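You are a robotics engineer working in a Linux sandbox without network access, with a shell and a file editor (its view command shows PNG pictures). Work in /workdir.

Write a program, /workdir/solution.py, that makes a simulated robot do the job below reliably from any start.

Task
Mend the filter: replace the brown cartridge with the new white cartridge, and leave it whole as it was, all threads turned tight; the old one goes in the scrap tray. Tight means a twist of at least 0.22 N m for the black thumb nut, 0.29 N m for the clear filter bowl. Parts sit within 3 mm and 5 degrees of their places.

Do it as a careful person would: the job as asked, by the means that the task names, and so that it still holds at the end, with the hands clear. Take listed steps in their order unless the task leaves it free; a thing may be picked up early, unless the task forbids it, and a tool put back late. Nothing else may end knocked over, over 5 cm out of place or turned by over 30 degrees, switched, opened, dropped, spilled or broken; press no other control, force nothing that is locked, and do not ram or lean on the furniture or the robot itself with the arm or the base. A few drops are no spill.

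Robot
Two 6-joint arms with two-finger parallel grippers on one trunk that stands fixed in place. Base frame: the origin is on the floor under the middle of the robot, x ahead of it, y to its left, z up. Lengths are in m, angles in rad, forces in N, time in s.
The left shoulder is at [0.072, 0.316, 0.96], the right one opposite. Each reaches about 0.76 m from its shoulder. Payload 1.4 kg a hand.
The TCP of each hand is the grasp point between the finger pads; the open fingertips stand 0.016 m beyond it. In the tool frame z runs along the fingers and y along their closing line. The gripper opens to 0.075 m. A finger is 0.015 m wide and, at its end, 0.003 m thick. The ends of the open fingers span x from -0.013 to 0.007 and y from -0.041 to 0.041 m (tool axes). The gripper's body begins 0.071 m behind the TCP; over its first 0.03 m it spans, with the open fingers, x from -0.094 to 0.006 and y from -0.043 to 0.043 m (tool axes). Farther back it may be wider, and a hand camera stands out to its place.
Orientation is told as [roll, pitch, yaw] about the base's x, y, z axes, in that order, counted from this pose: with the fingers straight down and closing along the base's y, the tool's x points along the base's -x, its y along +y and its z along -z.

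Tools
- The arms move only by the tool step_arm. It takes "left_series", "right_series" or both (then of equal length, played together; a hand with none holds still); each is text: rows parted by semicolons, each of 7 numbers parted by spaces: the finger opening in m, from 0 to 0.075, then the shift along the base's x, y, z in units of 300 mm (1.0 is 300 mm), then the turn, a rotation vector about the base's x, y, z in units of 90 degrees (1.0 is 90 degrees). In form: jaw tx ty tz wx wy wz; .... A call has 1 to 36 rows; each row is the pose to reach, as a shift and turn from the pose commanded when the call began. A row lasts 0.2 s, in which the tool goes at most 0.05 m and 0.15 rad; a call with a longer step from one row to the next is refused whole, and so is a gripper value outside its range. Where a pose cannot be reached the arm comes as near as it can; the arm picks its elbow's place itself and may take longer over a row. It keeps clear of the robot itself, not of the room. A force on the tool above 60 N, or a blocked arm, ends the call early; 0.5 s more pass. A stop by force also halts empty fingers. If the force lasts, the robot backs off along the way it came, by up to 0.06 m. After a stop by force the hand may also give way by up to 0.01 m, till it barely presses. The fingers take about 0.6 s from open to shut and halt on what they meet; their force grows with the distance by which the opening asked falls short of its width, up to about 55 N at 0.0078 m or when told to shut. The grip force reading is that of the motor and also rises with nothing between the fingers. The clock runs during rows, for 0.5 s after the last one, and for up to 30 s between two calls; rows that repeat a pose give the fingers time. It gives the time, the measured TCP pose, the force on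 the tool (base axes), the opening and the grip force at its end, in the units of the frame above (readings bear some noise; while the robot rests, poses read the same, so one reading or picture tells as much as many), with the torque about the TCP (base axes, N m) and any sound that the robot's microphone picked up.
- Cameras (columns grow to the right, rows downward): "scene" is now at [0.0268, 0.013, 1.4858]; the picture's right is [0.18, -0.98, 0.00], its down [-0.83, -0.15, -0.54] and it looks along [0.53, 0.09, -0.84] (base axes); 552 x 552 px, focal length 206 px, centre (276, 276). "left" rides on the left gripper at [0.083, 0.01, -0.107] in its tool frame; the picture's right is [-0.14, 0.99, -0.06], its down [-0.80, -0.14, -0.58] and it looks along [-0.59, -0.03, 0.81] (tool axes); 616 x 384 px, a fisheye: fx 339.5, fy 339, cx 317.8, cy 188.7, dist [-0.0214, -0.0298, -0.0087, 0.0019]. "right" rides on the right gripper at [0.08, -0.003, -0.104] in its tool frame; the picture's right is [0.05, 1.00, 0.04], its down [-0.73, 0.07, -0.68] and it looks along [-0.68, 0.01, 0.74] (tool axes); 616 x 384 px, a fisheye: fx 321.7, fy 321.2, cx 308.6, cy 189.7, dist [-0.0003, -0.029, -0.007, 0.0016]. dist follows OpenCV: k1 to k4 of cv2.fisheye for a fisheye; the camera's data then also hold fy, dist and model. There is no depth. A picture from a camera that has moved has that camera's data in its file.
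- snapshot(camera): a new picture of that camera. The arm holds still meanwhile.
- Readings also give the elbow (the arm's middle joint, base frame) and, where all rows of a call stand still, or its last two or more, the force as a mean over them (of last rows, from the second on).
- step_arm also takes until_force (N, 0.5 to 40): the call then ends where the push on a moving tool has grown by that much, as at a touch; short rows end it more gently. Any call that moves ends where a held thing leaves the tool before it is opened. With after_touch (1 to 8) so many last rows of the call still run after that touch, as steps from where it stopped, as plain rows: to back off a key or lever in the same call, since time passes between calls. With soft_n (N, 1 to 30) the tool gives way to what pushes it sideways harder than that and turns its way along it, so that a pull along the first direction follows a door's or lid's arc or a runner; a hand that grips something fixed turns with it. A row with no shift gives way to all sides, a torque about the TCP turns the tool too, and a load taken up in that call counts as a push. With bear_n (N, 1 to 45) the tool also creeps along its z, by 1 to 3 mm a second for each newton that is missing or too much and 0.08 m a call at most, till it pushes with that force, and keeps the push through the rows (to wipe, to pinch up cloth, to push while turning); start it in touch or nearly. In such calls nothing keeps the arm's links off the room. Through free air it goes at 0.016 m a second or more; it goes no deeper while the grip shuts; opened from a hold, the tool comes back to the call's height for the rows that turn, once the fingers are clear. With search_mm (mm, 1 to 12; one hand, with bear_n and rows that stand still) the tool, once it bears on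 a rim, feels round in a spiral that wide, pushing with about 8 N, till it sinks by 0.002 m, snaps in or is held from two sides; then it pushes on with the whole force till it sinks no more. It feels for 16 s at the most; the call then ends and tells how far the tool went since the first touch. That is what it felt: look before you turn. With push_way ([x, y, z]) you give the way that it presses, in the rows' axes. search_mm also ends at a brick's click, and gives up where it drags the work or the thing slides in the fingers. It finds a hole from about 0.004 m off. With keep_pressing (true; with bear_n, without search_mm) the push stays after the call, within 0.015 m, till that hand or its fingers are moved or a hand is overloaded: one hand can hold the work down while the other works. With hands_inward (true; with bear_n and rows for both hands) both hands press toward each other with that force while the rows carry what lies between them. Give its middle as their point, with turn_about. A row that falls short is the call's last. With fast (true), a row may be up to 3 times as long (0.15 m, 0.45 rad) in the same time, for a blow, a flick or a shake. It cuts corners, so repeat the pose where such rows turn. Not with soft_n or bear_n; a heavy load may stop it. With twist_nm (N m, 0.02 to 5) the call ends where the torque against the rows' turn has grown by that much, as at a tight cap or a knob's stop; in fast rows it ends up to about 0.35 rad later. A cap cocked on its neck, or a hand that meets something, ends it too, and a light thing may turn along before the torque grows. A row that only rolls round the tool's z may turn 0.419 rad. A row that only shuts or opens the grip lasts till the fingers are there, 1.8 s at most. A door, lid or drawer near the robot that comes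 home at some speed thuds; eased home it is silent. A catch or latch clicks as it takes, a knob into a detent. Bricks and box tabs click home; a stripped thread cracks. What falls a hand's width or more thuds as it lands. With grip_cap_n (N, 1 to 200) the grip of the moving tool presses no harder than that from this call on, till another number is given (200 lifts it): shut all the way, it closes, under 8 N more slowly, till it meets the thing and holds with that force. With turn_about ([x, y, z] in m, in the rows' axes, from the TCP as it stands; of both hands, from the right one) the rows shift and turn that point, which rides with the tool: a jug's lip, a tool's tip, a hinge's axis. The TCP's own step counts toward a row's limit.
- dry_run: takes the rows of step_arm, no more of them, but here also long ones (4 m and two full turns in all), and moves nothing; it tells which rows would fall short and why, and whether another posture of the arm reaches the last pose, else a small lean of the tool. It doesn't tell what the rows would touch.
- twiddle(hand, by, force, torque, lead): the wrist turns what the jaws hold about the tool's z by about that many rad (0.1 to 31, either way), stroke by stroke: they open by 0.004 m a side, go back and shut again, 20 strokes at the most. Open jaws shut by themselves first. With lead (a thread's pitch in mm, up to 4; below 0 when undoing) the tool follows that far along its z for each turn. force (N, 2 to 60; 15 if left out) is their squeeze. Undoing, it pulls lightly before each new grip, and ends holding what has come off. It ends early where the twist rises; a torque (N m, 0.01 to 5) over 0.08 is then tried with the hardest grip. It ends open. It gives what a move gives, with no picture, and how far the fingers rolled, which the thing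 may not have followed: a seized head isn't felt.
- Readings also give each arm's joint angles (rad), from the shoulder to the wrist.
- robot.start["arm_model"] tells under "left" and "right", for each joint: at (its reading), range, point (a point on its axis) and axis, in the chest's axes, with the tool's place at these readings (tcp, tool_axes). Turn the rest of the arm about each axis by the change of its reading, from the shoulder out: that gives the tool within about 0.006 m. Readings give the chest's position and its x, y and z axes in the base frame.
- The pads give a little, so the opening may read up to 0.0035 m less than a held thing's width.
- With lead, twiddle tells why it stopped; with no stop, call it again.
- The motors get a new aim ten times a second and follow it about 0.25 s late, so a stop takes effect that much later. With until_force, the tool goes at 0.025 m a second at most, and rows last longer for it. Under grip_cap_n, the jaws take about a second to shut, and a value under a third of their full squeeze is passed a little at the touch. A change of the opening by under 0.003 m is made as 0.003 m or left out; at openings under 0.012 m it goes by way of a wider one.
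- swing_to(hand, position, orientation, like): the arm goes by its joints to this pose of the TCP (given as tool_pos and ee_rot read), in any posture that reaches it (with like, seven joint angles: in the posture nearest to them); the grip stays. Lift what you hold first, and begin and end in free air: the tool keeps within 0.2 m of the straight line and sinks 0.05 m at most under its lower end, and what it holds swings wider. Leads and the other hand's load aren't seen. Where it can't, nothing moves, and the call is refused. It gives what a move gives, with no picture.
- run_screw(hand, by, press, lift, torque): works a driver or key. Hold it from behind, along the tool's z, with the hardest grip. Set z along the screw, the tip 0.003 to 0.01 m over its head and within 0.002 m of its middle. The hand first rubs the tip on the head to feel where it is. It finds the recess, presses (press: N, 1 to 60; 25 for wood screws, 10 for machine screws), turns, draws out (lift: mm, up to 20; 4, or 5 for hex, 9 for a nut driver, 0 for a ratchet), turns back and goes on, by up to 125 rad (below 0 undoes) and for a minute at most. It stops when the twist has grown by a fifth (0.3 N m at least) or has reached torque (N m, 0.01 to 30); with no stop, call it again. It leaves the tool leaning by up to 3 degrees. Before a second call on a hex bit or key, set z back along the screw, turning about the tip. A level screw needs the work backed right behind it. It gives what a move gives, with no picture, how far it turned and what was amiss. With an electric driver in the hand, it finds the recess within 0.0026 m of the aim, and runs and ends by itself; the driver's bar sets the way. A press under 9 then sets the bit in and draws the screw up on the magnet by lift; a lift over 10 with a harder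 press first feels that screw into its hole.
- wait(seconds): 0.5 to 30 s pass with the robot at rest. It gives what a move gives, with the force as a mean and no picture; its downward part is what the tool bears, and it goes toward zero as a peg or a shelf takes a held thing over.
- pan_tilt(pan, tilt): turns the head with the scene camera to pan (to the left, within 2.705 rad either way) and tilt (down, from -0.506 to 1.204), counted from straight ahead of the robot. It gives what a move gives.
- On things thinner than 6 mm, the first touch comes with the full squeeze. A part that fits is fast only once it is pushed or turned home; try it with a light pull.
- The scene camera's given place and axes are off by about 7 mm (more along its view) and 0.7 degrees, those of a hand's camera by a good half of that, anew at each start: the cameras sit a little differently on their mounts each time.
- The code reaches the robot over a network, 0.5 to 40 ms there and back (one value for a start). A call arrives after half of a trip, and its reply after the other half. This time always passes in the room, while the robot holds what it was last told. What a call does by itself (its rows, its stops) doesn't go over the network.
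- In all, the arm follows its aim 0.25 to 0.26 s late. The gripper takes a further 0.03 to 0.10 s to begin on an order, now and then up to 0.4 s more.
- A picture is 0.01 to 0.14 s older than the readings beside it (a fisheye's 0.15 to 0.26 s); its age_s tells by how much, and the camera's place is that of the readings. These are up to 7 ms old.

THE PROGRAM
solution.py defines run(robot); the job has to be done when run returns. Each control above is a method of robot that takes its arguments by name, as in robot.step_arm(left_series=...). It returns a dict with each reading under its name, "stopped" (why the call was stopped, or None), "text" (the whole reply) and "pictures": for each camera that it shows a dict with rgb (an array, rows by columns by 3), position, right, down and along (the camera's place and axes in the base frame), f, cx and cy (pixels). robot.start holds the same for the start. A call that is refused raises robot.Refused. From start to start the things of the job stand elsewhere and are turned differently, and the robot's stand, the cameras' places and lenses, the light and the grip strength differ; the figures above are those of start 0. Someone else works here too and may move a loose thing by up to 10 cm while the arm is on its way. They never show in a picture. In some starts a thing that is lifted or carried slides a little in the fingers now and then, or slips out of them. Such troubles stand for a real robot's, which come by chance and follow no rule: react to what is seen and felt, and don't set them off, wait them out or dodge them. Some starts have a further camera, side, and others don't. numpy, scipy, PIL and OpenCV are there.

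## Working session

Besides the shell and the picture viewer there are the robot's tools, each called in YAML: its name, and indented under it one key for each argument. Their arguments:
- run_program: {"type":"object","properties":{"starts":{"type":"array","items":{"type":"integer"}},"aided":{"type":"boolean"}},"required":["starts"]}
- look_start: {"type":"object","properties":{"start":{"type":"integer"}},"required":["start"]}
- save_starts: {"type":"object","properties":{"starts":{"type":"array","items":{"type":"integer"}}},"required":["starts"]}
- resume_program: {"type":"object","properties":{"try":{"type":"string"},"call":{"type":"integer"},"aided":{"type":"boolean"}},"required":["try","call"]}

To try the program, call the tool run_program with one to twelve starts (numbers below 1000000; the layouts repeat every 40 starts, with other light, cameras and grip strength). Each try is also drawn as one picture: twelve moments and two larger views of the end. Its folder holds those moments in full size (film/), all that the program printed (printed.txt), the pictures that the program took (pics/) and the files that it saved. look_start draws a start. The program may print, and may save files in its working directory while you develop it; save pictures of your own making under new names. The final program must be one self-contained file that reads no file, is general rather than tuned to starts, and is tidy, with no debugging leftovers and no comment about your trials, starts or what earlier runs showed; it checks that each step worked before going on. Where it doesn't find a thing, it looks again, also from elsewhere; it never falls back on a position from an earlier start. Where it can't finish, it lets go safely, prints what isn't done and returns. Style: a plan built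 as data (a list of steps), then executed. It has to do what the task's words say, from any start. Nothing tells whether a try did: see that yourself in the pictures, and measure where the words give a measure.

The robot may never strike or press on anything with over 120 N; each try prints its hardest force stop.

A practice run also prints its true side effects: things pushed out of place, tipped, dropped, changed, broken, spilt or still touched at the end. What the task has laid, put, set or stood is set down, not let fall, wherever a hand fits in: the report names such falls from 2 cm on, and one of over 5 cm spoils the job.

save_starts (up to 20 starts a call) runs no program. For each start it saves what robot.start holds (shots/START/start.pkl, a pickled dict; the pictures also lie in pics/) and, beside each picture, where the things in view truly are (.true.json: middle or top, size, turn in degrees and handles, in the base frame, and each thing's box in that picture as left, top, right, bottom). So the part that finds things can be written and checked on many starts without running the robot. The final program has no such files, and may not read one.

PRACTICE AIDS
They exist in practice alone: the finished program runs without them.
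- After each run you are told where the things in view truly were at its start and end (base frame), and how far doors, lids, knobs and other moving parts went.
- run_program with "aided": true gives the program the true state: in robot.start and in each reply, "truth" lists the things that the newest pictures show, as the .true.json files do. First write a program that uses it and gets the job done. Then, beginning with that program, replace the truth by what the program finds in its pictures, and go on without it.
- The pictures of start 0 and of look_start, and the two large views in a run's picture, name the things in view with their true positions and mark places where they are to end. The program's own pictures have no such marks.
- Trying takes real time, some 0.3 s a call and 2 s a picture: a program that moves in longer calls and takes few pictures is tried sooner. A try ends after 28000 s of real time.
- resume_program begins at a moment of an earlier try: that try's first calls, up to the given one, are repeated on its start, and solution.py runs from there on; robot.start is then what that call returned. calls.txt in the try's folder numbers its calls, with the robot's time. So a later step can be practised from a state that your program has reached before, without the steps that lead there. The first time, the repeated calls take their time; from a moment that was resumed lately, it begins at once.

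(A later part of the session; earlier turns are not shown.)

```bash
cd /workdir && cat src/i_look.py src/j_carry.py
```

```text
# --------------------------------------------------------------------------
# Looking
# --------------------------------------------------------------------------

SURE, FOUND, PLAUSIBLE = 0.55, 0.42, 0.35  # the share of a part's edges that a picture has to bear out

# Spreads of a part's pose: shift, lean and yaw.
ROUGHLY = np.array([0.02, 0.02, 0.0, 0.0, 0.0, 0.15])
NUDGED = np.array([0.003, 0.003, 0.0, 0.0, 0.0, 0.03])
RAISED = np.array([0.0, 0.0, 0.002, 0.0, 0.0, 0.0])
LEANING = np.array([0.0, 0.0, 0.004, 0.15, 0.15, 0.0])
GRIPPED = np.array([0.001, 0.002, 0.001, 0.01, 0.01, 0.03])
SLID = np.array([0.003, 0.001, 0.005, 0.01, 0.06, 0.06])

ALL_ROUND = np.arange(12) * np.pi / 6

# Views of a part: the hand's yaw from its arm's bearing, its pitch and its distance.
SEARCH_VIEWS = [(0.0, 0.3, 0.19), (0.8, 0.3, 0.24), (-0.8, 0.3, 0.24)]
STUDY_VIEWS = [(0.8, 0.2, 0.15), (-0.8, 0.2, 0.15), (0.0, 0.7, 0.13)]
CLOSE_VIEW, TRAY_VIEW, ROD_VIEW = (0.4, 0.55, 0.11), (0.0, 0.4, 0.21), (-0.3, 0.7, 0.17)
OVERVIEWS = [(0.0, 1.05), (0.25, 0.95), (-0.25, 0.95), (0.0, 1.2)]  # the scene camera's pan and tilt


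def take_picture(rig, arm):
    belief = rig.belief
    picture = Picture(rig.robot.snapshot(camera=arm.side)["pictures"][arm.side])
    arm.pictures += 1
    if arm.pictures <= 2:
        belief.adopt(fit_outline(belief, picture, arm.side, []))
    picture.pose = belief.camera(arm.side)
    picture.covered |= hand_mask(picture, inverse(belief.mount(arm.side)), arm.gap, 3)
    cover(picture, bulk(rig.other(arm)))
    return picture


def take_overview(rig):
    pan, tilt = OVERVIEWS[rig.overviews % len(OVERVIEWS)]
    rig.overviews += 1
    rig.call("pan_tilt", pan=pan, tilt=tilt)
    rig.call("wait", seconds=0.5)
    picture = Picture(rig.robot.snapshot(camera="scene")["pictures"]["scene"])
    cover(picture, np.vstack([bulk(rig.left), bulk(rig.right)]))
    return picture


def recognise(belief, picture, side, name):
    """Fit a part with all that it bears; where it is not as expected, allow that it has strayed."""
    names, parent = [name, *belief.borne_by(name)], belief.parents[name]
    fit = fit_outline(belief, picture, side, names)
    for sunk in np.arange(0, 0.04, 0.012) if parent == side else [0.0]:
        if fit.score >= SURE:
            break
        doubting = deepcopy(belief)
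        doubting.mean[belief.slots[name][:3]] -= sunk * belief.pose(side)[2, :3]
        doubting.loosen(name, {"table": 4 * NUDGED, "head": RAISED, side: SLID}.get(parent, 0.0))
        for each in belief.chains:
            doubting.loosen((each, "play"), ARM_ERRORS["play"][1])
        strayed = fit_outline(doubting, picture, side, names)
        fit = strayed if merit(strayed) > merit(fit) + 0.07 else fit
    if fit.score > PLAUSIBLE:
        belief.adopt(fit)
    return fit.score > PLAUSIBLE


def missing(rig, arm, *names):
    """Take a picture and tell which of these parts it does not show about where they should be."""
    picture = take_picture(rig, arm)
    return [name for name in names if not recognise(rig.belief, picture, arm.side, name)]


def check(rig, arm, *names):
    absent = missing(rig, arm, *names)
    if absent:
        rig.lost.update(absent)
        raise Trouble(f"the {TITLES[absent[0]]} is not where it should be")


def check_from_both_sides(rig, arm, *names):
    """The other hand's view adds depth, but may well be barred."""
    check(rig, arm, *names)
    missing(rig, rig.other(arm), *names)


def face(rig, arm, point, view, *reserved):
    """Bring a hand's camera to a view of a point, or as near to it as there is room for outside reserved spheres."""
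    obstacles = Obstacles(rig, arm)
    obstacles.bodies += reserved
    arm.jaw = arm.jaw if arm.part else OPEN

    def pose(change):
        yaw, pitch, distance = np.add(view, np.multiply(change, [1, 1, 0.06]))
        axes = pointing(bearing(arm, point) + yaw, pitch)
        return frame(axes, point - axes @ [0.035 - 0.44 * distance, 0, distance])  # just past the fingertips

    changes = [(more_yaw, more_pitch, farther) for more_yaw in YAWS for more_pitch in np.arange(-0.6, 0.7, 0.15)
               for farther in (0, 1, 2)]
    change = easiest(changes, lambda each: 2 * obstacles.strain([pose(each)], arm.spread), "looking", norm)
    travel(rig, arm, pose(change))


def locate_tray(rig, arm):
    for _ in range(3):
        face(rig, arm, np.r_[rig.bench.tray, rig.belief.table], TRAY_VIEW)
        if rig.bench.follow_tray(take_picture(rig, arm), rig.belief.table):
            return
    raise Trouble("the views of the scrap tray do not agree")


def likely_places(rig, picture, name, toppled=False):
    """Where a picture has a part's colours, away from the parts that are accounted for."""
    belief, picture = rig.belief, deepcopy(picture)
    for other in set(SHAPES) - {name, *belief.borne_by(name)}:
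        cover(picture, part_spheres(belief, other))
    likely = (distance_to(rig.bench.top) < 0.03) & (rig.bench.from_leaflet > 0)
    finder, height = {"head": (cap_places, 0.045) if toppled else (filter_places, 0.0), "nut": (nut_places, 0.01),
                      "bowl": (cap_places, 0.025)}.get(name, (cap_places, 0.045))
    return finder(picture, belief.table + height, likely)


def toppled_guesses(rig, picture):
    """A filter that has fallen over lies with its ports level."""
    belief = rig.belief
    for place in likely_places(rig, picture, "head", toppled=True):
        for angle in ALL_ROUND:
            yaw = angle + np.pi * round((belief.get("head")[5] - angle) / np.pi)
            foot = place - 0.05 * level(angle - np.pi / 2)[:2]
            yield "table", [*foot, SHAPES["head"][0].radius, *(1.65 * level(angle)[:2]), yaw], ROUGHLY + LEANING


def guesses(rig, picture, name):
    """The parents, poses and spreads that a lost part may have."""
    belief, last = rig.belief, rig.belief.middle(name)[:2]
    places = [last] + [place for place in likely_places(rig, picture, name) if norm(place - last) > 0.03]
    if name == "head":
        for place in places + [last + 0.07 * level(angle)[:2] for angle in ALL_ROUND[::2]]:
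            yield "table", [*place, 0, 0, 0, belief.get(name)[5]], ROUGHLY
        yield "table", [*last, 0.005, 0, 0, belief.get(name)[5]], ROUGHLY + LEANING
        yield from toppled_guesses(rig, picture) if belief.has_home else ()
        return
    if norm(last - belief.point("head")[:2]) < 0.05:
        height = SEATS[name] + (THREADS[name].length if name in THREADS else 0.0)
        yield "head", [0, 0, height, 0, 0, 0], NUDGED / 3 + RAISED
    leans = [np.zeros(2)] + [np.pi / 2 * level(angle)[:2] for angle in ALL_ROUND] + [[np.pi, 0]]
    for lean in leans if name in THREADS else leans[:7]:  # a cartridge's two ends are alike
        for place in places:
            pose = resting(belief, name, turn([*lean, 0]), np.r_[place, rig.bench.floor(place)])
            yield "table", [*pose[:3, 3], *lean, 0], ROUGHLY + (LEANING if lies(pose) else RAISED)


def with_ports(belief, picture, side):
    """The best fit of the whole filter over all the ways that its ports may point."""
    def turned(angle):
        trial = deepcopy(belief)
        trial.reset("head", belief.get("head")[5] + angle, 0.1, [5])
        return trial

    def score(trial):
        outline = Outline(trial, picture, side, ["ports"], trial.mean)
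        return outline.refine(trial, trial.mean, (3, 2, 1.5, 1)).score if outline.worth.sum() > 10 else 0.0

    best = max(map(turned, np.radians(np.arange(-90, 90, 10))), key=score)
    return fit_outline(best, picture, side, ["head", *belief.borne_by("head")])


def has_room(bench, belief, name):
    others = set(SHAPES) - {name, *belief.borne_by(name)}
    gaps = [gap_between(part_spheres(belief, name), part_spheres(belief, other)) for other in others]
    return min(gaps, default=0) > -0.02 and look_up(bench.from_walls, belief.middle(name)) > 0


def glassiness(belief, picture, side):
    """How much greyer the table looks through the bowl's glass than beside it."""
    pose = inverse(belief.camera(side)) @ belief.pose("bowl")
    axis = apply(pose, np.outer(np.linspace(0.03, 0.085, 12), UP))
    aside = unit(np.cross(axis[-1] - axis[0], axis))
    inner, outer = (np.vstack([axis + aside * radius, axis - aside * radius]) for radius in (0.021, 0.035))
    clear = cast({"bowl": pose}, unit(inner))[1] == NOTHING
    inner, outer = picture.pixels(inner[None]), picture.pixels(outer[None])
    clear = clear & picture.shows(outer) & (sample(picture.covered, inner) + sample(picture.covered, outer) == 0)
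    return np.mean(clear * np.clip((sample(picture.tone, inner) - sample(picture.tone, outer)) @ BLUENESS, -0.15, 0.15))


def with_glass(belief, picture, side):
    """The fit of a lying bowl with its glass on the likelier end of its collar."""
    flipped, (_, _, height, *lean, yaw) = deepcopy(belief), belief.get("bowl")
    flipped.put("bowl", "table", [*belief.point("bowl", SHAPES["bowl"][0].high)[:2], height, *np.negative(lean), yaw],
                NUDGED + LEANING / 3)
    return fit_outline(max(belief, flipped, key=lambda each: glassiness(each, picture, side)), picture, side, ["bowl"])


def search(rig, arm, name):
    """Take a picture, believe the guess about a part that it bears out best, and tell whether one will do."""
    belief, picture, side = rig.belief, take_picture(rig, arm), arm.side
    picture.covered = cv2.dilate(picture.covered, np.ones((7, 7)))
    names = [name, *(each for each in belief.borne_by(name) if each != "ports")]
    best, to_beat = None, FOUND
    for parent, six, spread in guesses(rig, picture, name):
        trial = deepcopy(belief)
        trial.put(name, parent, six, spread)
        fit = fit_outline(trial, picture, side, names, tries=2)
        trial.adopt(fit)
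        if merit(fit) > to_beat and (parent == "head" or has_room(rig.bench, trial, name)):
            best, to_beat = trial, merit(fit) + 0.02
            if name == "head" and merit(fit) > SURE:
                break
    if best:
        belief.adopt(best)
        belief.parents[name] = best.parents[name]
        if name == "head":
            belief.adopt(with_ports(belief, picture, side))
        if name == "bowl" and lies(belief.pose(name)):
            belief.adopt(with_glass(belief, picture, side))
    return best is not None


def haunts(rig, arm, name):
    """Points and views for seeking a part: where it was, then wherever the scene camera hints at it."""
    last = rig.belief.middle(name)
    for view in SEARCH_VIEWS:
        yield last, view
    park(rig, arm)
    for place in likely_places(rig, take_overview(rig), name):
        yield np.r_[place, last[2]], SEARCH_VIEWS[0]


def find(rig, arm, name):
    """Seek a part till two views agree on where it is."""
    for point, view in haunts(rig, arm, name):
        face(rig, arm, point, view)
        if search(rig, arm, name):
            found, plain = rig.belief.middle(name), name == "head" and rig.belief.upright(name)
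            if not plain:
                face(rig, arm, found, CLOSE_VIEW)
            if plain or search(rig, arm, name) and norm(rig.belief.middle(name) - found) < 0.03:
                rig.lost.discard(name)
                return
    raise Trouble(f"the {TITLES[name]} is not to be found")


def study(rig, arm):
    """See the filter from several sides, which shows how the arm's readings are off."""
    if "head" in rig.lost:
        find(rig, arm, "head")
    for view in STUDY_VIEWS:
        face(rig, arm, rig.belief.middle("head"), view)
        check(rig, arm, "head")


# --------------------------------------------------------------------------
# Picking up and setting down
# --------------------------------------------------------------------------

FILTER_WEIGHT = 7.0


def holds(arm, name):
    width = grip_for(arm.belief, name).width * arm.belief.size
    return abs(arm.gap - width) < 0.004 and arm.jaw < arm.gap - 0.0005


def holds_port(rig):
    return rig.right.jaw == 0 and not rig.right.part and 0.02 < rig.right.gap / rig.belief.size < 0.028


def close_on(rig, arm, name):
    belief = rig.belief
    if name == "head" and not belief.has_home:
        belief.mark_home()
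    rig.set_jaw(arm, 0.0, GRIPS[name].force)
    if not holds(arm, name):
        rig.lost.add(name)
        raise Trouble(f"the {TITLES[name]} is not between the fingers")
    belief.hang(name, arm.side)
    belief.loosen(name, GRIPPED)
    arm.burden = PULL * FILTER_WEIGHT * (name == "head")


def note_standing(belief, name, floor):
    belief.hang(name, "table")
    belief.reset(name, [floor, 0, 0], [0.002 * (name != "head"), 0, 0], [2, 3, 4])
    belief.loosen(name, NUDGED)


def check_grip(rig, arm, name, *others):
    """See how a part sits in the fingers by now, and make up for how far it has sunk."""
    belief, before = rig.belief, rig.belief.point(name)
    if not holds(arm, name):
        raise Trouble(f"the {TITLES[name]} has slipped out")
    belief.loosen(name, SLID / 10)
    check(rig, arm, name, *others)
    foot = belief.point(name)
    sunk, floor = before[2] - foot[2], rig.bench.floor(foot)
    if sunk > 0.018 and foot[2] < belief.table + floor + 0.005:
        note_standing(belief, name, floor)
        raise Trouble(f"the {TITLES[name]} has slid down through the fingers")
    if sunk > 0.006:
        rig.reach(arm, shifted(arm.pose, UP * sunk), stride=0.012)


def straddle(rig, arm, name, yaw, pitch=0.0):
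    """Bring the open fingers around a part."""
    belief = rig.belief
    whole = "head" if belief.parents[name] == "head" else name
    look = check if belief.upright(name) else missing  # a fallen part may show only its end

    def seen_grip():
        look(rig, arm, whole)
        hand = hand_on(belief, name, belief.pose(name), yaw, pitch)
        if norm(offset(planned, hand)[:3]) > 0.015:
            rig.lost.add(whole)
            raise Trouble(f"the {TITLES[whole]} has moved")
        return hand

    planned = hand_on(belief, name, belief.pose(name), yaw, pitch)
    arm.jaw = max(arm.jaw, GRIPS[name].opening)
    travel(rig, arm, backed(planned, 0.05))
    hand, arm.jaw = seen_grip(), GRIPS[name].opening
    if norm(offset(planned, hand)[:3]) > 0.004:
        rig.reach(arm, backed(hand, 0.045))
        hand = seen_grip()
    rig.reach(arm, hand, 0.002, 0.015)
    hand = seen_grip()
    if norm(offset(arm.pose, hand)[:3]) > 0.002:
        rig.reach(arm, hand, 0.0015)


def lift(rig, arm, name):
    belief, foot = rig.belief, rig.belief.point(name)
    pose, height = arm.pose, lift_needed(rig, name, foot)
    if over_head(belief, name, foot):
        pose = carrying(arm, name, frame(EYE, [*belief.point("head")[:2], foot[2]]), yaw_of(pose))
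    if height > 0.003:
        rig.reach(arm, shifted(pose, UP * height), 0.0025, 0.012)


def take(rig, arm, name, goal):
    """Have a part in the hand and free of what it sat on, in a grip that will do at the goal."""
    if arm.part != name:
        straddle(rig, arm, name, *choose_grip(rig, arm, name, goal))
        close_on(rig, arm, name)
    lift(rig, arm, name)
    check_grip(rig, arm, name)


def bring_over(rig, arm, name, goal, spare=0.0):
    """Carry a part to where it can be lowered to its goal, and tell the hand's yaw."""
    yaw, height = choose_yaw(rig, arm, name, goal), lift_needed(rig, name, goal[:3, 3]) + spare
    travel(rig, arm, carrying(arm, name, shifted(goal, UP * height), yaw))
    return yaw


def lower(rig, arm, name, goal, yaw):
    """Lower a part towards its goal till something bears it, and tell how far over the goal that is."""
    while arm.burden.any():
        arm.burden = np.maximum(arm.burden - 3 * PULL, 0)
        rig.glide(arm, carrying(arm, name, goal, yaw), 0.004)
    for depth in (0.005, 0.01, 0.015, 0.02, 0.025):
        rig.glide(arm, carrying(arm, name, shifted(goal, -UP * depth), yaw), 0.006, rest=2)
        height = rig.belief.point(name)[2] - goal[2, 3]
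        if height + depth > 0.003:
            return height
    raise Trouble(f"nothing bears the {TITLES[name]}")


def release(rig, arm, opening):
    """Open the fingers and draw them back from whatever is between them."""
    arm.burden = NO_LOAD
    rig.relax(arm)
    spheres = placed_spheres(inverse(arm.pose), np.vstack([part_spheres(rig.belief, name) for name in SHAPES]))
    depths = [0.7 * radius - z for x, y, z, radius in spheres if abs(x + 0.02) < 0.04 and abs(y) < 0.03 and z > -0.06]
    clear = backed(arm.pose, 0.03 + max([0.02, *depths]))
    rig.set_jaw(arm, opening)
    rig.glide(arm, clear, 0.015, rest=3)


def set_down(rig, arm, name, goal, yaw):
    """Stand a part that hovers over its goal on it."""
    belief = rig.belief
    check_grip(rig, arm, name)
    rig.reach(arm, carrying(arm, name, shifted(goal, UP * 0.008), yaw), stride=0.015)
    if lower(rig, arm, name, goal, yaw) > 0.007:
        belief.loosen(name, 2 * SLID)
        check(rig, arm, name)
    if belief.point(name)[2] - goal[2, 3] > 0.007:
        rig.bench.bar(goal[:3, 3])
        raise Trouble(f"something lies where the {TITLES[name]} is to stand")
    note_standing(belief, name, goal[2, 3] - belief.table)
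    release(rig, arm, GRIPS[name].opening)
    check(rig, arm, name)


def slide(arm):
    """How far the held part is from where the fingers were to take it."""
    return norm(arm.belief.point(arm.part, grip_for(arm.belief, arm.part).height) - apply(arm.pose, GRIP_LINE))


def shift_part(rig, arm, name, goal):
    """Stand a part on the table at a goal, or right where it is if it hangs by the fingertips."""
    take(rig, arm, name, goal)
    belief, foot = rig.belief, rig.belief.point(name)
    if slide(arm) > 0.018 and rig.bench.bare(foot) > 0.03 and not over_head(belief, name, foot):
        goal = frame(turn(UP * heading(belief.pose(name)[:3, 0])), foot)
    goal = shifted(goal, UP * (belief.table - goal[2, 3]))
    set_down(rig, arm, name, goal, bring_over(rig, arm, name, goal))


def take_for_fitting(rig, arm, name, goal):
    """Take a part that is to go on the head; if it sits ill in the hand, set it down and take it anew."""
    take(rig, arm, name, goal)
    if slide(arm) > 0.2 * GRIPS[name].width or not fit_for_work(name, rig.belief.get(name)[4]):
        shift_part(rig, arm, name, frame(EYE, choose_parking(rig, arm, name)))
        take(rig, arm, name, goal)


def lose(rig, name):
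    """Note that a part has left the hand, and is to be sought under it."""
    belief = rig.belief
    belief.put(name, "table", [*belief.middle(name)[:2], 0, 0, 0, heading(belief.pose(name)[:3, 0])], ROUGHLY)
    rig.lost.add(name)


def lay_down(rig, arm, tip=0.0):
    """Lay what a hand holds on the bare table by feel, pitched by an angle about the fingers' closing line."""
    belief, name = rig.belief, arm.part
    lift(rig, arm, name)
    rotation = turn(-tip * arm.pose[:3, 1]) @ belief.pose(name)[:3, :3]
    if name == "head":
        bed = resting(belief, name, rotation, rig.station[:3, 3])
    else:
        bed = choose_bed(rig, arm, name, rotation)
    travel(rig, arm, carrying(arm, name, shifted(bed, UP * 0.025)))
    lower(rig, arm, name, bed, None)
    lose(rig, name)
    release(rig, arm, GRIPS[name].opening)


def tip_filter_up(rig, arm):
    """Raise a toppled filter's bowl about the head's rim; the heavy filter swivels in a light grip."""
    belief, head = rig.belief, rig.belief.pose("head")
    obstacles = Obstacles(rig, arm, ["head", *belief.borne_by("head")])
    ways = [(heading(end * head[:3, 2]), pitch) for end in (1, -1) for pitch in 0.2 * np.arange(-3, 5)]
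    straddle(rig, arm, "head", *easiest(ways, lambda way: turning_strain(obstacles, "head", head, way),
                                        "standing the filter up", lambda way: abs(way[1])))
    along, foot = belief.pose("head")[:3, 2:].T
    axis = unit(np.cross(along, UP))
    lever = apply(arm.pose, GRIP_LINE) - foot - SHAPES["head"][0].radius * np.cross(along, axis)
    poses = [shifted(arm.pose, turn(axis * angle) @ lever - lever) for angle in np.linspace(0, np.arccos(along[2]), 25)]
    rig.set_jaw(arm, 0.0, 6)
    belief.put("head", "table", [*poses[-1][:2, 3], 0, 0, 0, belief.get("head")[5]], ROUGHLY)
    rig.lost.add("head")
    rig.follow(arm, arm.path(poses), rest=3)
    release(rig, arm, OPEN)


def turn_up(rig, arm, name, reluctance):
    """Give a fallen part a quarter turn towards upright, or else, reluctantly, bring it to where that can be done."""
    pose, obstacles = rig.belief.pose(name), Obstacles(rig, arm, [name])
    ways = turnings(arm, pose)
    ways += [(yaw, pitch, pitch) for yaw, _, _ in ways for pitch in (-0.5, -0.25, 0.0, 0.4)]
    yaw, first, last = easiest(ways, lambda way: turning_strain(obstacles, name, pose, way),
                               f"standing the {TITLES[name]} up", lambda way: reluctance * (way[1] == way[2]))
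    straddle(rig, arm, name, yaw, first)
    close_on(rig, arm, name)
    lay_down(rig, arm, last - first)


def let_go_of_head(rig):
    if holds_port(rig):
        release(rig, rig.right, PORT_OPENING)
        rig.belief.loosen("head", NUDGED)
        check(rig, rig.right, "head")
        rig.glide(rig.right, backed(rig.right.pose, 0.03))


def recover(rig, arm, name):
    """Find a part if it is lost, and stand it up if it has fallen over; the other arm makes room for that."""
    belief = rig.belief
    if name != "head" and (name in rig.lost or not belief.upright(name)):
        let_go_of_head(rig)
        if not arm.part and gap_between(bulk(rig.left), bulk(rig.right)) < 0.1:
            park(rig, arm)
        park(rig, rig.other(arm))
    for count in range(6):
        if arm.part == name and (name in rig.lost or not belief.upright(name)):
            lay_down(rig, arm)
        if name in rig.lost:
            find(rig, arm, name)
        if belief.upright(name):
            return
        if name == "head":
            tip_filter_up(rig, arm)
        else:
            turn_up(rig, arm, name, 1.0 + 0.3 * count)
    raise Trouble(f"the {TITLES[name]} does not stay upright")


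def on_head(belief, height):
    return frame(EYE, belief.point("head", height))


def centre_over_head(rig, arm, name, height, yaw, within):
    """Hold a part at a height on the head's axis, as both hands' cameras see it."""
    belief = rig.belief
    for slack in (0.0003, 0.0006, 0.0009, 0.0011, 0.0013):
        rig.reach(arm, carrying(arm, name, on_head(belief, height), yaw), within, 0.012)
        check_from_both_sides(rig, arm, name, "head")
        if norm((belief.point(name) - belief.point("head"))[:2]) < within + slack:
            return
    raise Trouble(f"the {TITLES[name]} does not come over the middle of the head")
```

```bash
cd /workdir && cat src/k_screw.py src/l_steps.py src/m_run.py src/z_run.py
```

```text
# --------------------------------------------------------------------------
# Turning threads: the left hand turns, the right one holds the head
# --------------------------------------------------------------------------

DRAGGING, SEATED = 0.1, 0.2  # twists in N m that a running thread gives seldom, and never
LAST_TURNS = 0.0025  # a part that is seen so near its seat may well be on it
NEARLY_HOME = 0.004  # a part that stops higher over its seat has not run down its thread


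def arc(point, shift, first, last, step=0.3):
    """Poses of the hand that turn it about the upright line through a point, which shifts meanwhile."""
    shares = np.linspace(0, 1, int(abs(last - first) / step) + 2)[1:]
    return [grip_pose(point + shift * share, first + (last - first) * share) for share in shares]


def free_sweep(rig):
    """The least and greatest yaw at which the left hand keeps off the right one, the more so after troubles."""
    arm, holder = rig.left, bulk(rig.right)
    point = rig.belief.point("head", SEATS["bowl"] + GRIPS["bowl"].height)
    yaws = np.linspace(*sweep(rig, rig.belief.pose("head")), 25)
    gaps = [gap_between(arm_spheres(arm, arm.stretch_to(grip_pose(point, yaw)), OPEN), holder) for yaw in yaws]
    return yaws[gaps >= np.minimum(0.014 + 0.003 * len(arm.shunned), np.median(gaps))][[0, -1]]


def twist(rig):
    """The clockwise torque of the left hand, by its wrist's give and by the motors, whichever is less."""
    arm = rig.left
    clockwise = -arm.chain.links(arm.joints)[2][5, 2]
    torques = np.array([clockwise * STIFFNESS[5] * (arm.aim - arm.joints)[5], rig.reply["left_torque"][2]])
    friction = np.array([STIFFNESS[5] * arm.trail[5], 0.08])
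    return min(torques - np.clip(torques, -friction, friction), key=abs)


def height_over_head(belief, name):
    return (belief.point(name) - belief.point("head"))[2] / belief.size


def thread_height(belief, name):
    """How far a part is over its seat."""
    return height_over_head(belief, name) - SEATS[name]


def note_turn(belief, name, angle):
    travel_along = THREADS[name].pitch * angle / (2 * np.pi)
    height = np.clip(thread_height(belief, name) + travel_along, -0.001, THREADS[name].length + 0.002)
    belief.mean[belief.slots[name][2]] = SEATS[name] + height
    belief.loosen(name, [0, 0, travel_along, 0, 0, 0])
    belief.loosen("head", NUDGED / 3)


def may_have_caught(belief, name):
    return over_head(belief, name, belief.point(name)) and thread_height(belief, name) < THREADS[name].length + 0.012


def note_caught(belief, name):
    height = SEATS[name] + min(thread_height(belief, name), THREADS[name].length)
    belief.put(name, "head", [0, 0, height, 0, 0, 0], RAISED / 2)


def stroke(rig, name, first, last, squeeze, rise, pull, step=0.3):
    """Open, swing to one yaw, close and turn to another; tell how far the hand has risen in the turn.

    Where the fingers turn out to be off the part's middle, the next stroke of that way makes up for it.
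    """
    arm, point = rig.left, rig.belief.point(name, GRIPS[name].height)
    way = np.sign(round(last - first))
    aside = arm.off_middle[way] * level(first)
    back = arm.path(arc(point, aside, yaw_of(arm.pose), first))
    swing = [arm.aim] + arm.aims(back)
    for joints in back:
        arm.pass_through(joints)
    turning = arm.aims(arm.path(arc(point + aside, UP * rise - aside, first, last, step)), PULL * pull)
    aims = swing + swing[-1:] * 4 + turning + turning[-1:] * 2
    jaws = [GRIPS[name].opening] * (len(swing) + 1) + [0.0] * (len(turning) + 5)
    rig.play(arm, aims, jaws, fast=True, grip_cap_n=squeeze)
    if not holds_port(rig):
        raise Trouble("the head has slipped from the right hand")
    if not holds(arm, name):
        lose(rig, name)
        raise Trouble(f"the {TITLES[name]} is not between the fingers")
    miss = (point - apply(arm.pose, GRIP_LINE)) @ level(last)
    arm.off_middle[way] = np.clip(arm.off_middle[way] + 0.4 * abs(way) * miss, -0.008, 0.008)
    note_turn(rig.belief, name, last - first)
    return arm.pose[2, 3] - point[2]


def comes_off(rig, name):
    """Try whether the gripped part follows the hand up, or is fast on the head."""
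    belief, arm, start, holder = rig.belief, rig.left, rig.left.pose, rig.right.pose
    rig.set_jaw(arm, 0.0, GRIPS[name].force)
    for pull, least in ((0.008, 0.0025), (0.016, 0.009)):
        rig.glide(arm, shifted(start, UP * pull), 0.004, rest=3)
        if offset(start, arm.pose)[2] < least or offset(holder, rig.right.pose)[2] > 0.0015:
            rig.relax(arm)
            note_caught(belief, name)
            return False
    if arm.part != name:
        belief.put(name, "left", [-GRIP_LINE[0], 0, -GRIPS[name].height * belief.size, 0, 0, 0], GRIPPED + RAISED)
    return True


def unscrew(rig, name):
    """Turn a part back, pulling lightly, till it is free in the hand."""
    belief, arm, thread = rig.belief, rig.left, THREADS[name]
    first, last = free_sweep(rig)
    straddle(rig, arm, name, first)
    stuck = True
    for count in range(int(4 * np.pi * thread.length / thread.pitch / (last - first))):
        if stuck and thread_height(belief, name) < NEARLY_HOME:
            rise = stroke(rig, name, first, last, HARDEST, 0.003, 3.0, 0.08)
        else:
            if stuck:  # a part that has dropped back on its thread locks till it is turned in
                stroke(rig, name, last, first, thread.squeeze, 0.0, -1.5)
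            rise = stroke(rig, name, first, last, thread.squeeze, 0.003, 3.0)
        stuck = twist(rig) < -SEATED
        if rise > 0.0038 and comes_off(rig, name):
            return
        if count % 4 == 0 or stuck:
            belief.loosen("head", NUDGED)
            check(rig, arm, "head")
    raise Trouble(f"the {TITLES[name]} does not come off")


def come_beside_head(rig, name, height, yaw):
    """Bring the held part to a height beside the head, on a side where there is room."""
    arm, over, obstacles = rig.left, on_head(rig.belief, height), Obstacles(rig, rig.left)
    poses = [carrying(arm, name, shifted(over, -0.05 * level(bearing(arm, over[:3, 3]) + side)), yaw) for side in YAWS]
    travel(rig, arm, easiest(poses, lambda pose: obstacles.strain([pose], arm.spread),
                             f"bringing the {TITLES[name]} to the head", 0.3 * np.abs(YAWS)))


def start_thread(rig, name):
    """Set a part squarely on its thread and give it a first turn."""
    belief, arm, thread = rig.belief, rig.left, THREADS[name]
    last, first = free_sweep(rig)
    top = SEATS[name] + thread.length
    take_for_fitting(rig, arm, name, on_head(belief, top))
    clear = lift_needed(rig, name, belief.point("head")) / belief.size
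    come_beside_head(rig, name, clear, first - 0.2)
    check_grip(rig, arm, name, "head")
    centre_over_head(rig, arm, name, clear - 0.002, first - 0.2, 0.002)
    centre_over_head(rig, arm, name, top + 0.008, first, 0.0009)
    rig.glide(arm, carrying(arm, name, on_head(belief, top - 0.001), first), 0.003, -3 * PULL, rest=2)
    start, axis = arm.pose, belief.point("head")
    turning = [spun(start, axis, angle) for angle in np.linspace(0, last - first, 15)[1:]]
    rig.follow(arm, arm.path(turning), -4 * PULL, rest=3)
    belief.loosen("head", NUDGED / 3)
    belief.loosen(name, GRIPPED)
    check_from_both_sides(rig, arm, name, "head")
    if height_over_head(belief, name) > top + 0.0012 and comes_off(rig, name):
        raise Trouble(f"the {TITLES[name]} has not caught its thread")
    note_caught(belief, name)


def run_down(rig, name):
    """Turn a part down to its seat, in a grip so light that it slips there."""
    arm, thread = rig.left, THREADS[name]
    last, first = free_sweep(rig)
    for count in range(int(3 * np.pi * thread.length / thread.pitch / (first - last))):
        stroke(rig, name, first, last, thread.squeeze, thread.pitch * (last - first) / (2 * np.pi), -1.5 * (count < 3))
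        if twist(rig) > (DRAGGING if thread_height(rig.belief, name) < LAST_TURNS else SEATED):
            break
        if count % 4 == 3:
            check(rig, arm, "head")
    rig.relax(arm)
    rig.set_jaw(arm, GRIPS[name].opening)


def looks_seated(rig, name):
    rig.belief.loosen("head", NUDGED)
    check_from_both_sides(rig, rig.left, "head", name)
    return thread_height(rig.belief, name) < NEARLY_HOME


def tighten(rig, name):
    """Turn a part on in the hardest grip, little by little, till its twist is well over what is asked."""
    belief, arm, thread = rig.belief, rig.left, THREADS[name]
    last, first = free_sweep(rig)
    reached = 0.0
    for _ in range(8):
        yaw = first - 0.03
        stroke(rig, name, first, yaw, HARDEST, 0.0, 0.0)
        point, firm = belief.point(name, GRIPS[name].height), 0
        while yaw > last and firm < 2:
            step = 0.01 if firm else np.clip((thread.torque - twist(rig)) / 7, 0.025, 0.08)
            rig.follow(arm, arm.path([grip_pose(point, yaw - step)]), rest=2)
            yaw, firm = yaw - step, firm + 1 if twist(rig) > thread.torque else 0
        before, reached = reached, twist(rig)
        rig.relax(arm)
        note_turn(belief, name, yaw - first)
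        belief.loosen("head", NUDGED)
        if firm == 2 or min(before, reached) > 0.7 * thread.torque:  # smooth pads may slip at less
            print(f"The {TITLES[name]} is tightened with {reached:.2f} N m.")
            return
        check(rig, arm, "head")
    raise Trouble(f"the {TITLES[name]} does not get tight")


# --------------------------------------------------------------------------
# The steps of the job
# --------------------------------------------------------------------------

def survey(rig):
    belief = rig.belief
    for arm in (rig.left, rig.right):
        rig.play(arm, np.linspace(arm.joints, PARKED, 15)[1:])
    picture = take_overview(rig)
    rig.bench = Bench(picture, belief.table)
    caps = cap_places(picture, belief.table + 0.067, rig.bench.from_mat < 0.1)
    if not caps:
        raise Trouble("the white cartridge is not to be seen")
    belief.put("new", "table", [*caps[0], MAT_TOP, 0, 0, 0], ROUGHLY)
    belief.put("head", "table", [*rig.bench.filter_places[0], 0, 0, 0, 0], ROUGHLY)
    belief.put("old", "head", [0, 0, SEATS["old"], 0, 0, 0], NUDGED / 6)
    for name in THREADS:
        belief.put(name, "head", [0, 0, SEATS[name] + 0.0005, 0, 0, 0], RAISED / 2)


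def look_closer(rig):
    study(rig, rig.left)
    locate_tray(rig, rig.left)


def stands_at(belief, goal, shift, angle):
    way = offset(belief.pose("head"), goal)
    return belief.parents["head"] == "table" and norm(way[:2]) < shift and norm(way[3:]) < angle


def move_filter(rig, goal):
    if not stands_at(rig.belief, goal, 0.005, 0.05):
        shift_part(rig, rig.left, "head", goal)
    if not stands_at(rig.belief, goal, 0.012, 0.1):
        raise Trouble("the filter has come down beside its place")


def bring_filter(rig):
    arm = rig.left
    if rig.station is None or rig.bench.bare(rig.station[:3, 3]) < 0.03:
        rig.station = choose_station(rig)
        if arm.part:
            lay_down(rig, arm)
    recover(rig, arm, "head")
    if not arm.part:
        rig.belief.name_ports(heading(rig.station[:3, 0]))
    move_filter(rig, rig.station)
    study(rig, arm)


def return_filter(rig):
    recover(rig, rig.left, "head")
    move_filter(rig, rig.belief.home if rig.belief.has_home else rig.station)


def before_port(rig, distance):
    return backed(port_pose(rig, rig.belief.pose("head")), distance)


def grip_port(rig):
    belief, arm = rig.belief, rig.right
    arm.jaw = PORT_OPENING
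    rig.reach(arm, before_port(rig, 0.03), 0.003, 0.015)
    check(rig, arm, "head")
    rig.reach(arm, before_port(rig, 0.025), 0.0015)
    for outward in (0.0, 0.003, 0.006):  # a fingertip may catch the port's hexagon
        rig.glide(arm, shifted(before_port(rig, 0.0), outward * belief.pose("head")[:3, 0]), 0.006, rest=3)
        rig.set_jaw(arm, 0.0)
        rig.relax(arm)
        if not holds_port(rig):
            rig.set_jaw(arm, PORT_OPENING)
        belief.loosen("head", NUDGED)
        check(rig, arm, "head")
        if holds_port(rig):
            return
    rig.lost.add("head")
    raise Trouble("the port is not between the fingers")


def hold_head(rig):
    belief, arm = rig.belief, rig.right
    if holds_port(rig):
        way = offset(arm.pose, before_port(rig, 0.0))
        if norm(way[:3]) < 0.008 and norm(way[3:]) < 0.17:
            return
        let_go_of_head(rig)
    if belief.parents["nut"] == "head" and not stands_at(belief, rig.station, 0.03, 0.3):
        clear_hands(rig)
        bring_filter(rig)
    if not rig.left.part:
        park(rig, rig.left)
    if arm.pictures < 4 or "head" in rig.lost:
        study(rig, arm)
    travel(rig, arm, before_port(rig, 0.08))
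    check(rig, arm, "head")
    if norm(offset(arm.pose, before_port(rig, 0.08))[:3]) > 0.025:
        raise Trouble("the filter has moved")
    grip_port(rig)


def clear_hands(rig):
    let_go_of_head(rig)
    for arm in (rig.left, rig.right):
        if arm.part:
            lay_down(rig, arm)
        park(rig, arm)


def take_off(rig, name):
    belief, arm = rig.belief, rig.left
    recover(rig, arm, "head")
    recover(rig, arm, name)
    if belief.parents[name] == "head":
        hold_head(rig)
        unscrew(rig, name)
    spot = choose_parking(rig, arm, name)
    if arm.part or norm(belief.point(name) - spot) > 0.025:
        shift_part(rig, arm, name, frame(EYE, spot))


def in_tray(rig):
    return rig.belief.parents["old"] == "table" and look_up(rig.bench.from_tray, rig.belief.middle("old")) < -0.015


def scrap_cartridge(rig):
    belief, arm = rig.belief, rig.left
    recover(rig, arm, "head")
    if not arm.part:
        locate_tray(rig, arm)
        if "old" in rig.lost:
            find(rig, arm, "old")
    if not in_tray(rig):
        recover(rig, arm, "old")
        goal = frame(EYE, [*rig.bench.tray, belief.table + TRAY_FLOOR])
        take(rig, arm, "old", goal)
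        set_down(rig, arm, "old", goal, bring_over(rig, arm, "old", goal))
        locate_tray(rig, arm)
    if not in_tray(rig):
        raise Trouble("the brown cartridge is not in the scrap tray")


def feel_down_rod(rig, arm, height, yaw):
    """Let the white cartridge down to a height, trying a little to each side where it sticks."""
    belief = rig.belief
    for count in range(9):
        aside = 0.001 * np.sqrt(3 * count) * level(2.4 * count)
        if count:
            over = on_head(belief, height_over_head(belief, "new") + 0.006)
            rig.glide(arm, carrying(arm, "new", shifted(over, aside), yaw), 0.005)
        rig.glide(arm, carrying(arm, "new", shifted(on_head(belief, height), aside), yaw), 0.005, rest=2)
        if height_over_head(belief, "new") < height + 0.004:
            return
    raise Trouble("the white cartridge sticks on the rod")


def fitting_arm(rig):
    """An arm that reaches the white cartridge and the head; the other one passes the cartridge on if need be."""
    belief = rig.belief
    arm = min(rig.left, rig.right, key=lambda each: (not each.part, stretch(each, belief.point("new"))))
    park(rig, rig.other(arm))
    recover(rig, arm, "new")
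    if stretch(arm, belief.point("head")) > FAR:
        if arm.part or stretch(rig.other(arm), belief.point("new")) > FAR:
            shift_part(rig, arm, "new", frame(EYE, choose_parking(rig, arm, "new")))
        park(rig, arm)
        arm = rig.other(arm)
    return arm


def fit_cartridge(rig):
    belief, arm = rig.belief, fitting_arm(rig)
    recover(rig, arm, "head")
    if belief.parents["new"] != "head":
        goal = on_head(belief, SEATS["new"])
        take_for_fitting(rig, arm, "new", goal)
        yaw = bring_over(rig, arm, "new", goal, 0.005)
        lowered = arm_spheres(arm, arm.stretch_to(carrying(arm, "new", goal, yaw)), OPEN)
        face(rig, rig.other(arm), belief.point("head", 0.1), ROD_VIEW, lowered)
        check_grip(rig, arm, "new")
        check(rig, rig.other(arm), "head")
        centre_over_head(rig, arm, "new", ROD_TIP + 0.008, yaw, 0.0018)
        for height in (ROD_TIP - 0.009, ROD_TIP - 0.022, SEATS["new"] + 0.006):
            feel_down_rod(rig, arm, height, yaw)
        lower(rig, arm, "new", on_head(belief, SEATS["new"]), yaw)
        belief.put("new", "head", [0, 0, SEATS["new"], 0, 0, 0], NUDGED / 3)
        belief.loosen("head", NUDGED / 3)
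        release(rig, arm, GRIPS["new"].opening)
    check_from_both_sides(rig, arm, "head", "new")


def screw_on(rig, name):
    belief, arm = rig.belief, rig.left
    recover(rig, arm, "head")
    recover(rig, arm, name)
    hold_head(rig)
    if belief.parents[name] == "head":
        straddle(rig, arm, name, free_sweep(rig)[1])
    else:
        start_thread(rig, name)
    if thread_height(belief, name) > LAST_TURNS:
        run_down(rig, name)
    if not looks_seated(rig, name):
        unscrew(rig, name)
        raise Trouble(f"the {TITLES[name]} has not run down its thread")
    tighten(rig, name)
    release(rig, arm, GRIPS[name].opening)
    if not looks_seated(rig, name):
        raise Trouble(f"the {TITLES[name]} stands off its seat")


Step = namedtuple("Step", "title action arguments", defaults=((),))

HANDS_AWAY = Step("take the hands away", clear_hands)
PLAN = [
    Step("look over the table", survey),
    Step("take a closer look at the filter and the scrap tray", look_closer),
    Step("stand the filter where both hands reach it", bring_filter),
    Step("hold the filter's head", hold_head),
    Step("unscrew the bowl and set it aside", take_off, ("bowl",)),
    Step("unscrew the thumb nut and set it aside", take_off, ("nut",)),
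    Step("let go of the head", clear_hands),
    Step("put the brown cartridge in the scrap tray", scrap_cartridge),
    Step("put the white cartridge on the rod", fit_cartridge),
    Step("hold the head again", hold_head),
    Step("screw the thumb nut on tight", screw_on, ("nut",)),
    Step("screw the bowl on tight", screw_on, ("bowl",)),
    Step("let go of the mended filter", clear_hands),
    Step("stand the filter back in its place", return_filter),
    HANDS_AWAY,
]


# --------------------------------------------------------------------------
# Carrying out the plan
# --------------------------------------------------------------------------

TRIES = 6


def take_stock(rig):
    """After a trouble: see what the hands still hold, and get them clear of the work."""
    rig.call("wait", seconds=1.0)
    name = rig.left.part
    if name in THREADS and holds(rig.left, name) and may_have_caught(rig.belief, name):
        comes_off(rig, name)
    for arm in (rig.left, rig.right):
        name = arm.part
        if name and holds(arm, name):
            lift(rig, arm, name)
            rig.belief.loosen(name, 2 * SLID)
            rig.lost = rig.lost - {name} | set(missing(rig, arm, name))
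        elif name:
            lose(rig, name)
            release(rig, arm, GRIPS[name].opening)
        elif not is_parked(arm) and not (arm is rig.right and holds_port(rig)):
            release(rig, arm, max(arm.gap + 0.012, PORT_OPENING))


def attempt(rig, step):
    """Every step picks up from wherever a trouble has left it."""
    rig.left.shunned, rig.right.shunned = [], []
    for count in range(TRIES):
        try:
            if count:
                take_stock(rig)
            step.action(rig, *step.arguments)
            return True
        except (Trouble, ValueError, IndexError, cv2.error) as trouble:
            print(f"Trying to {step.title}: {trouble}")
            for arm in (rig.left, rig.right):
                arm.shunned.append(arm.joints)
    return False


def give_up(rig, undone):
    attempt(rig, HANDS_AWAY)
    print("Not done:", "; ".join(step.title for step in undone if step is not HANDS_AWAY) or HANDS_AWAY.title)


def run(robot):
    rig = Rig(robot)
    for index, step in enumerate(PLAN):
        if not attempt(rig, step):
            give_up(rig, PLAN[index:])
            return
    print("The filter is mended.")
```

```bash
cd /workdir && python build.py src/z_run.py; python lint2.py; python lint.py | grep -v unused; awk 'length>120' solution.py | wc -l; grep -n "truth\|open(\|pickle" solution.py; cp solution.py v/final_049.py
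```

```text
attrs never read set()
defs unused ['__init__', '__init__', '__init__', '__init__', '__init__', '__init__', '__init__', '__init__', '__init__']
globals unused []
long []
once: []
0
```

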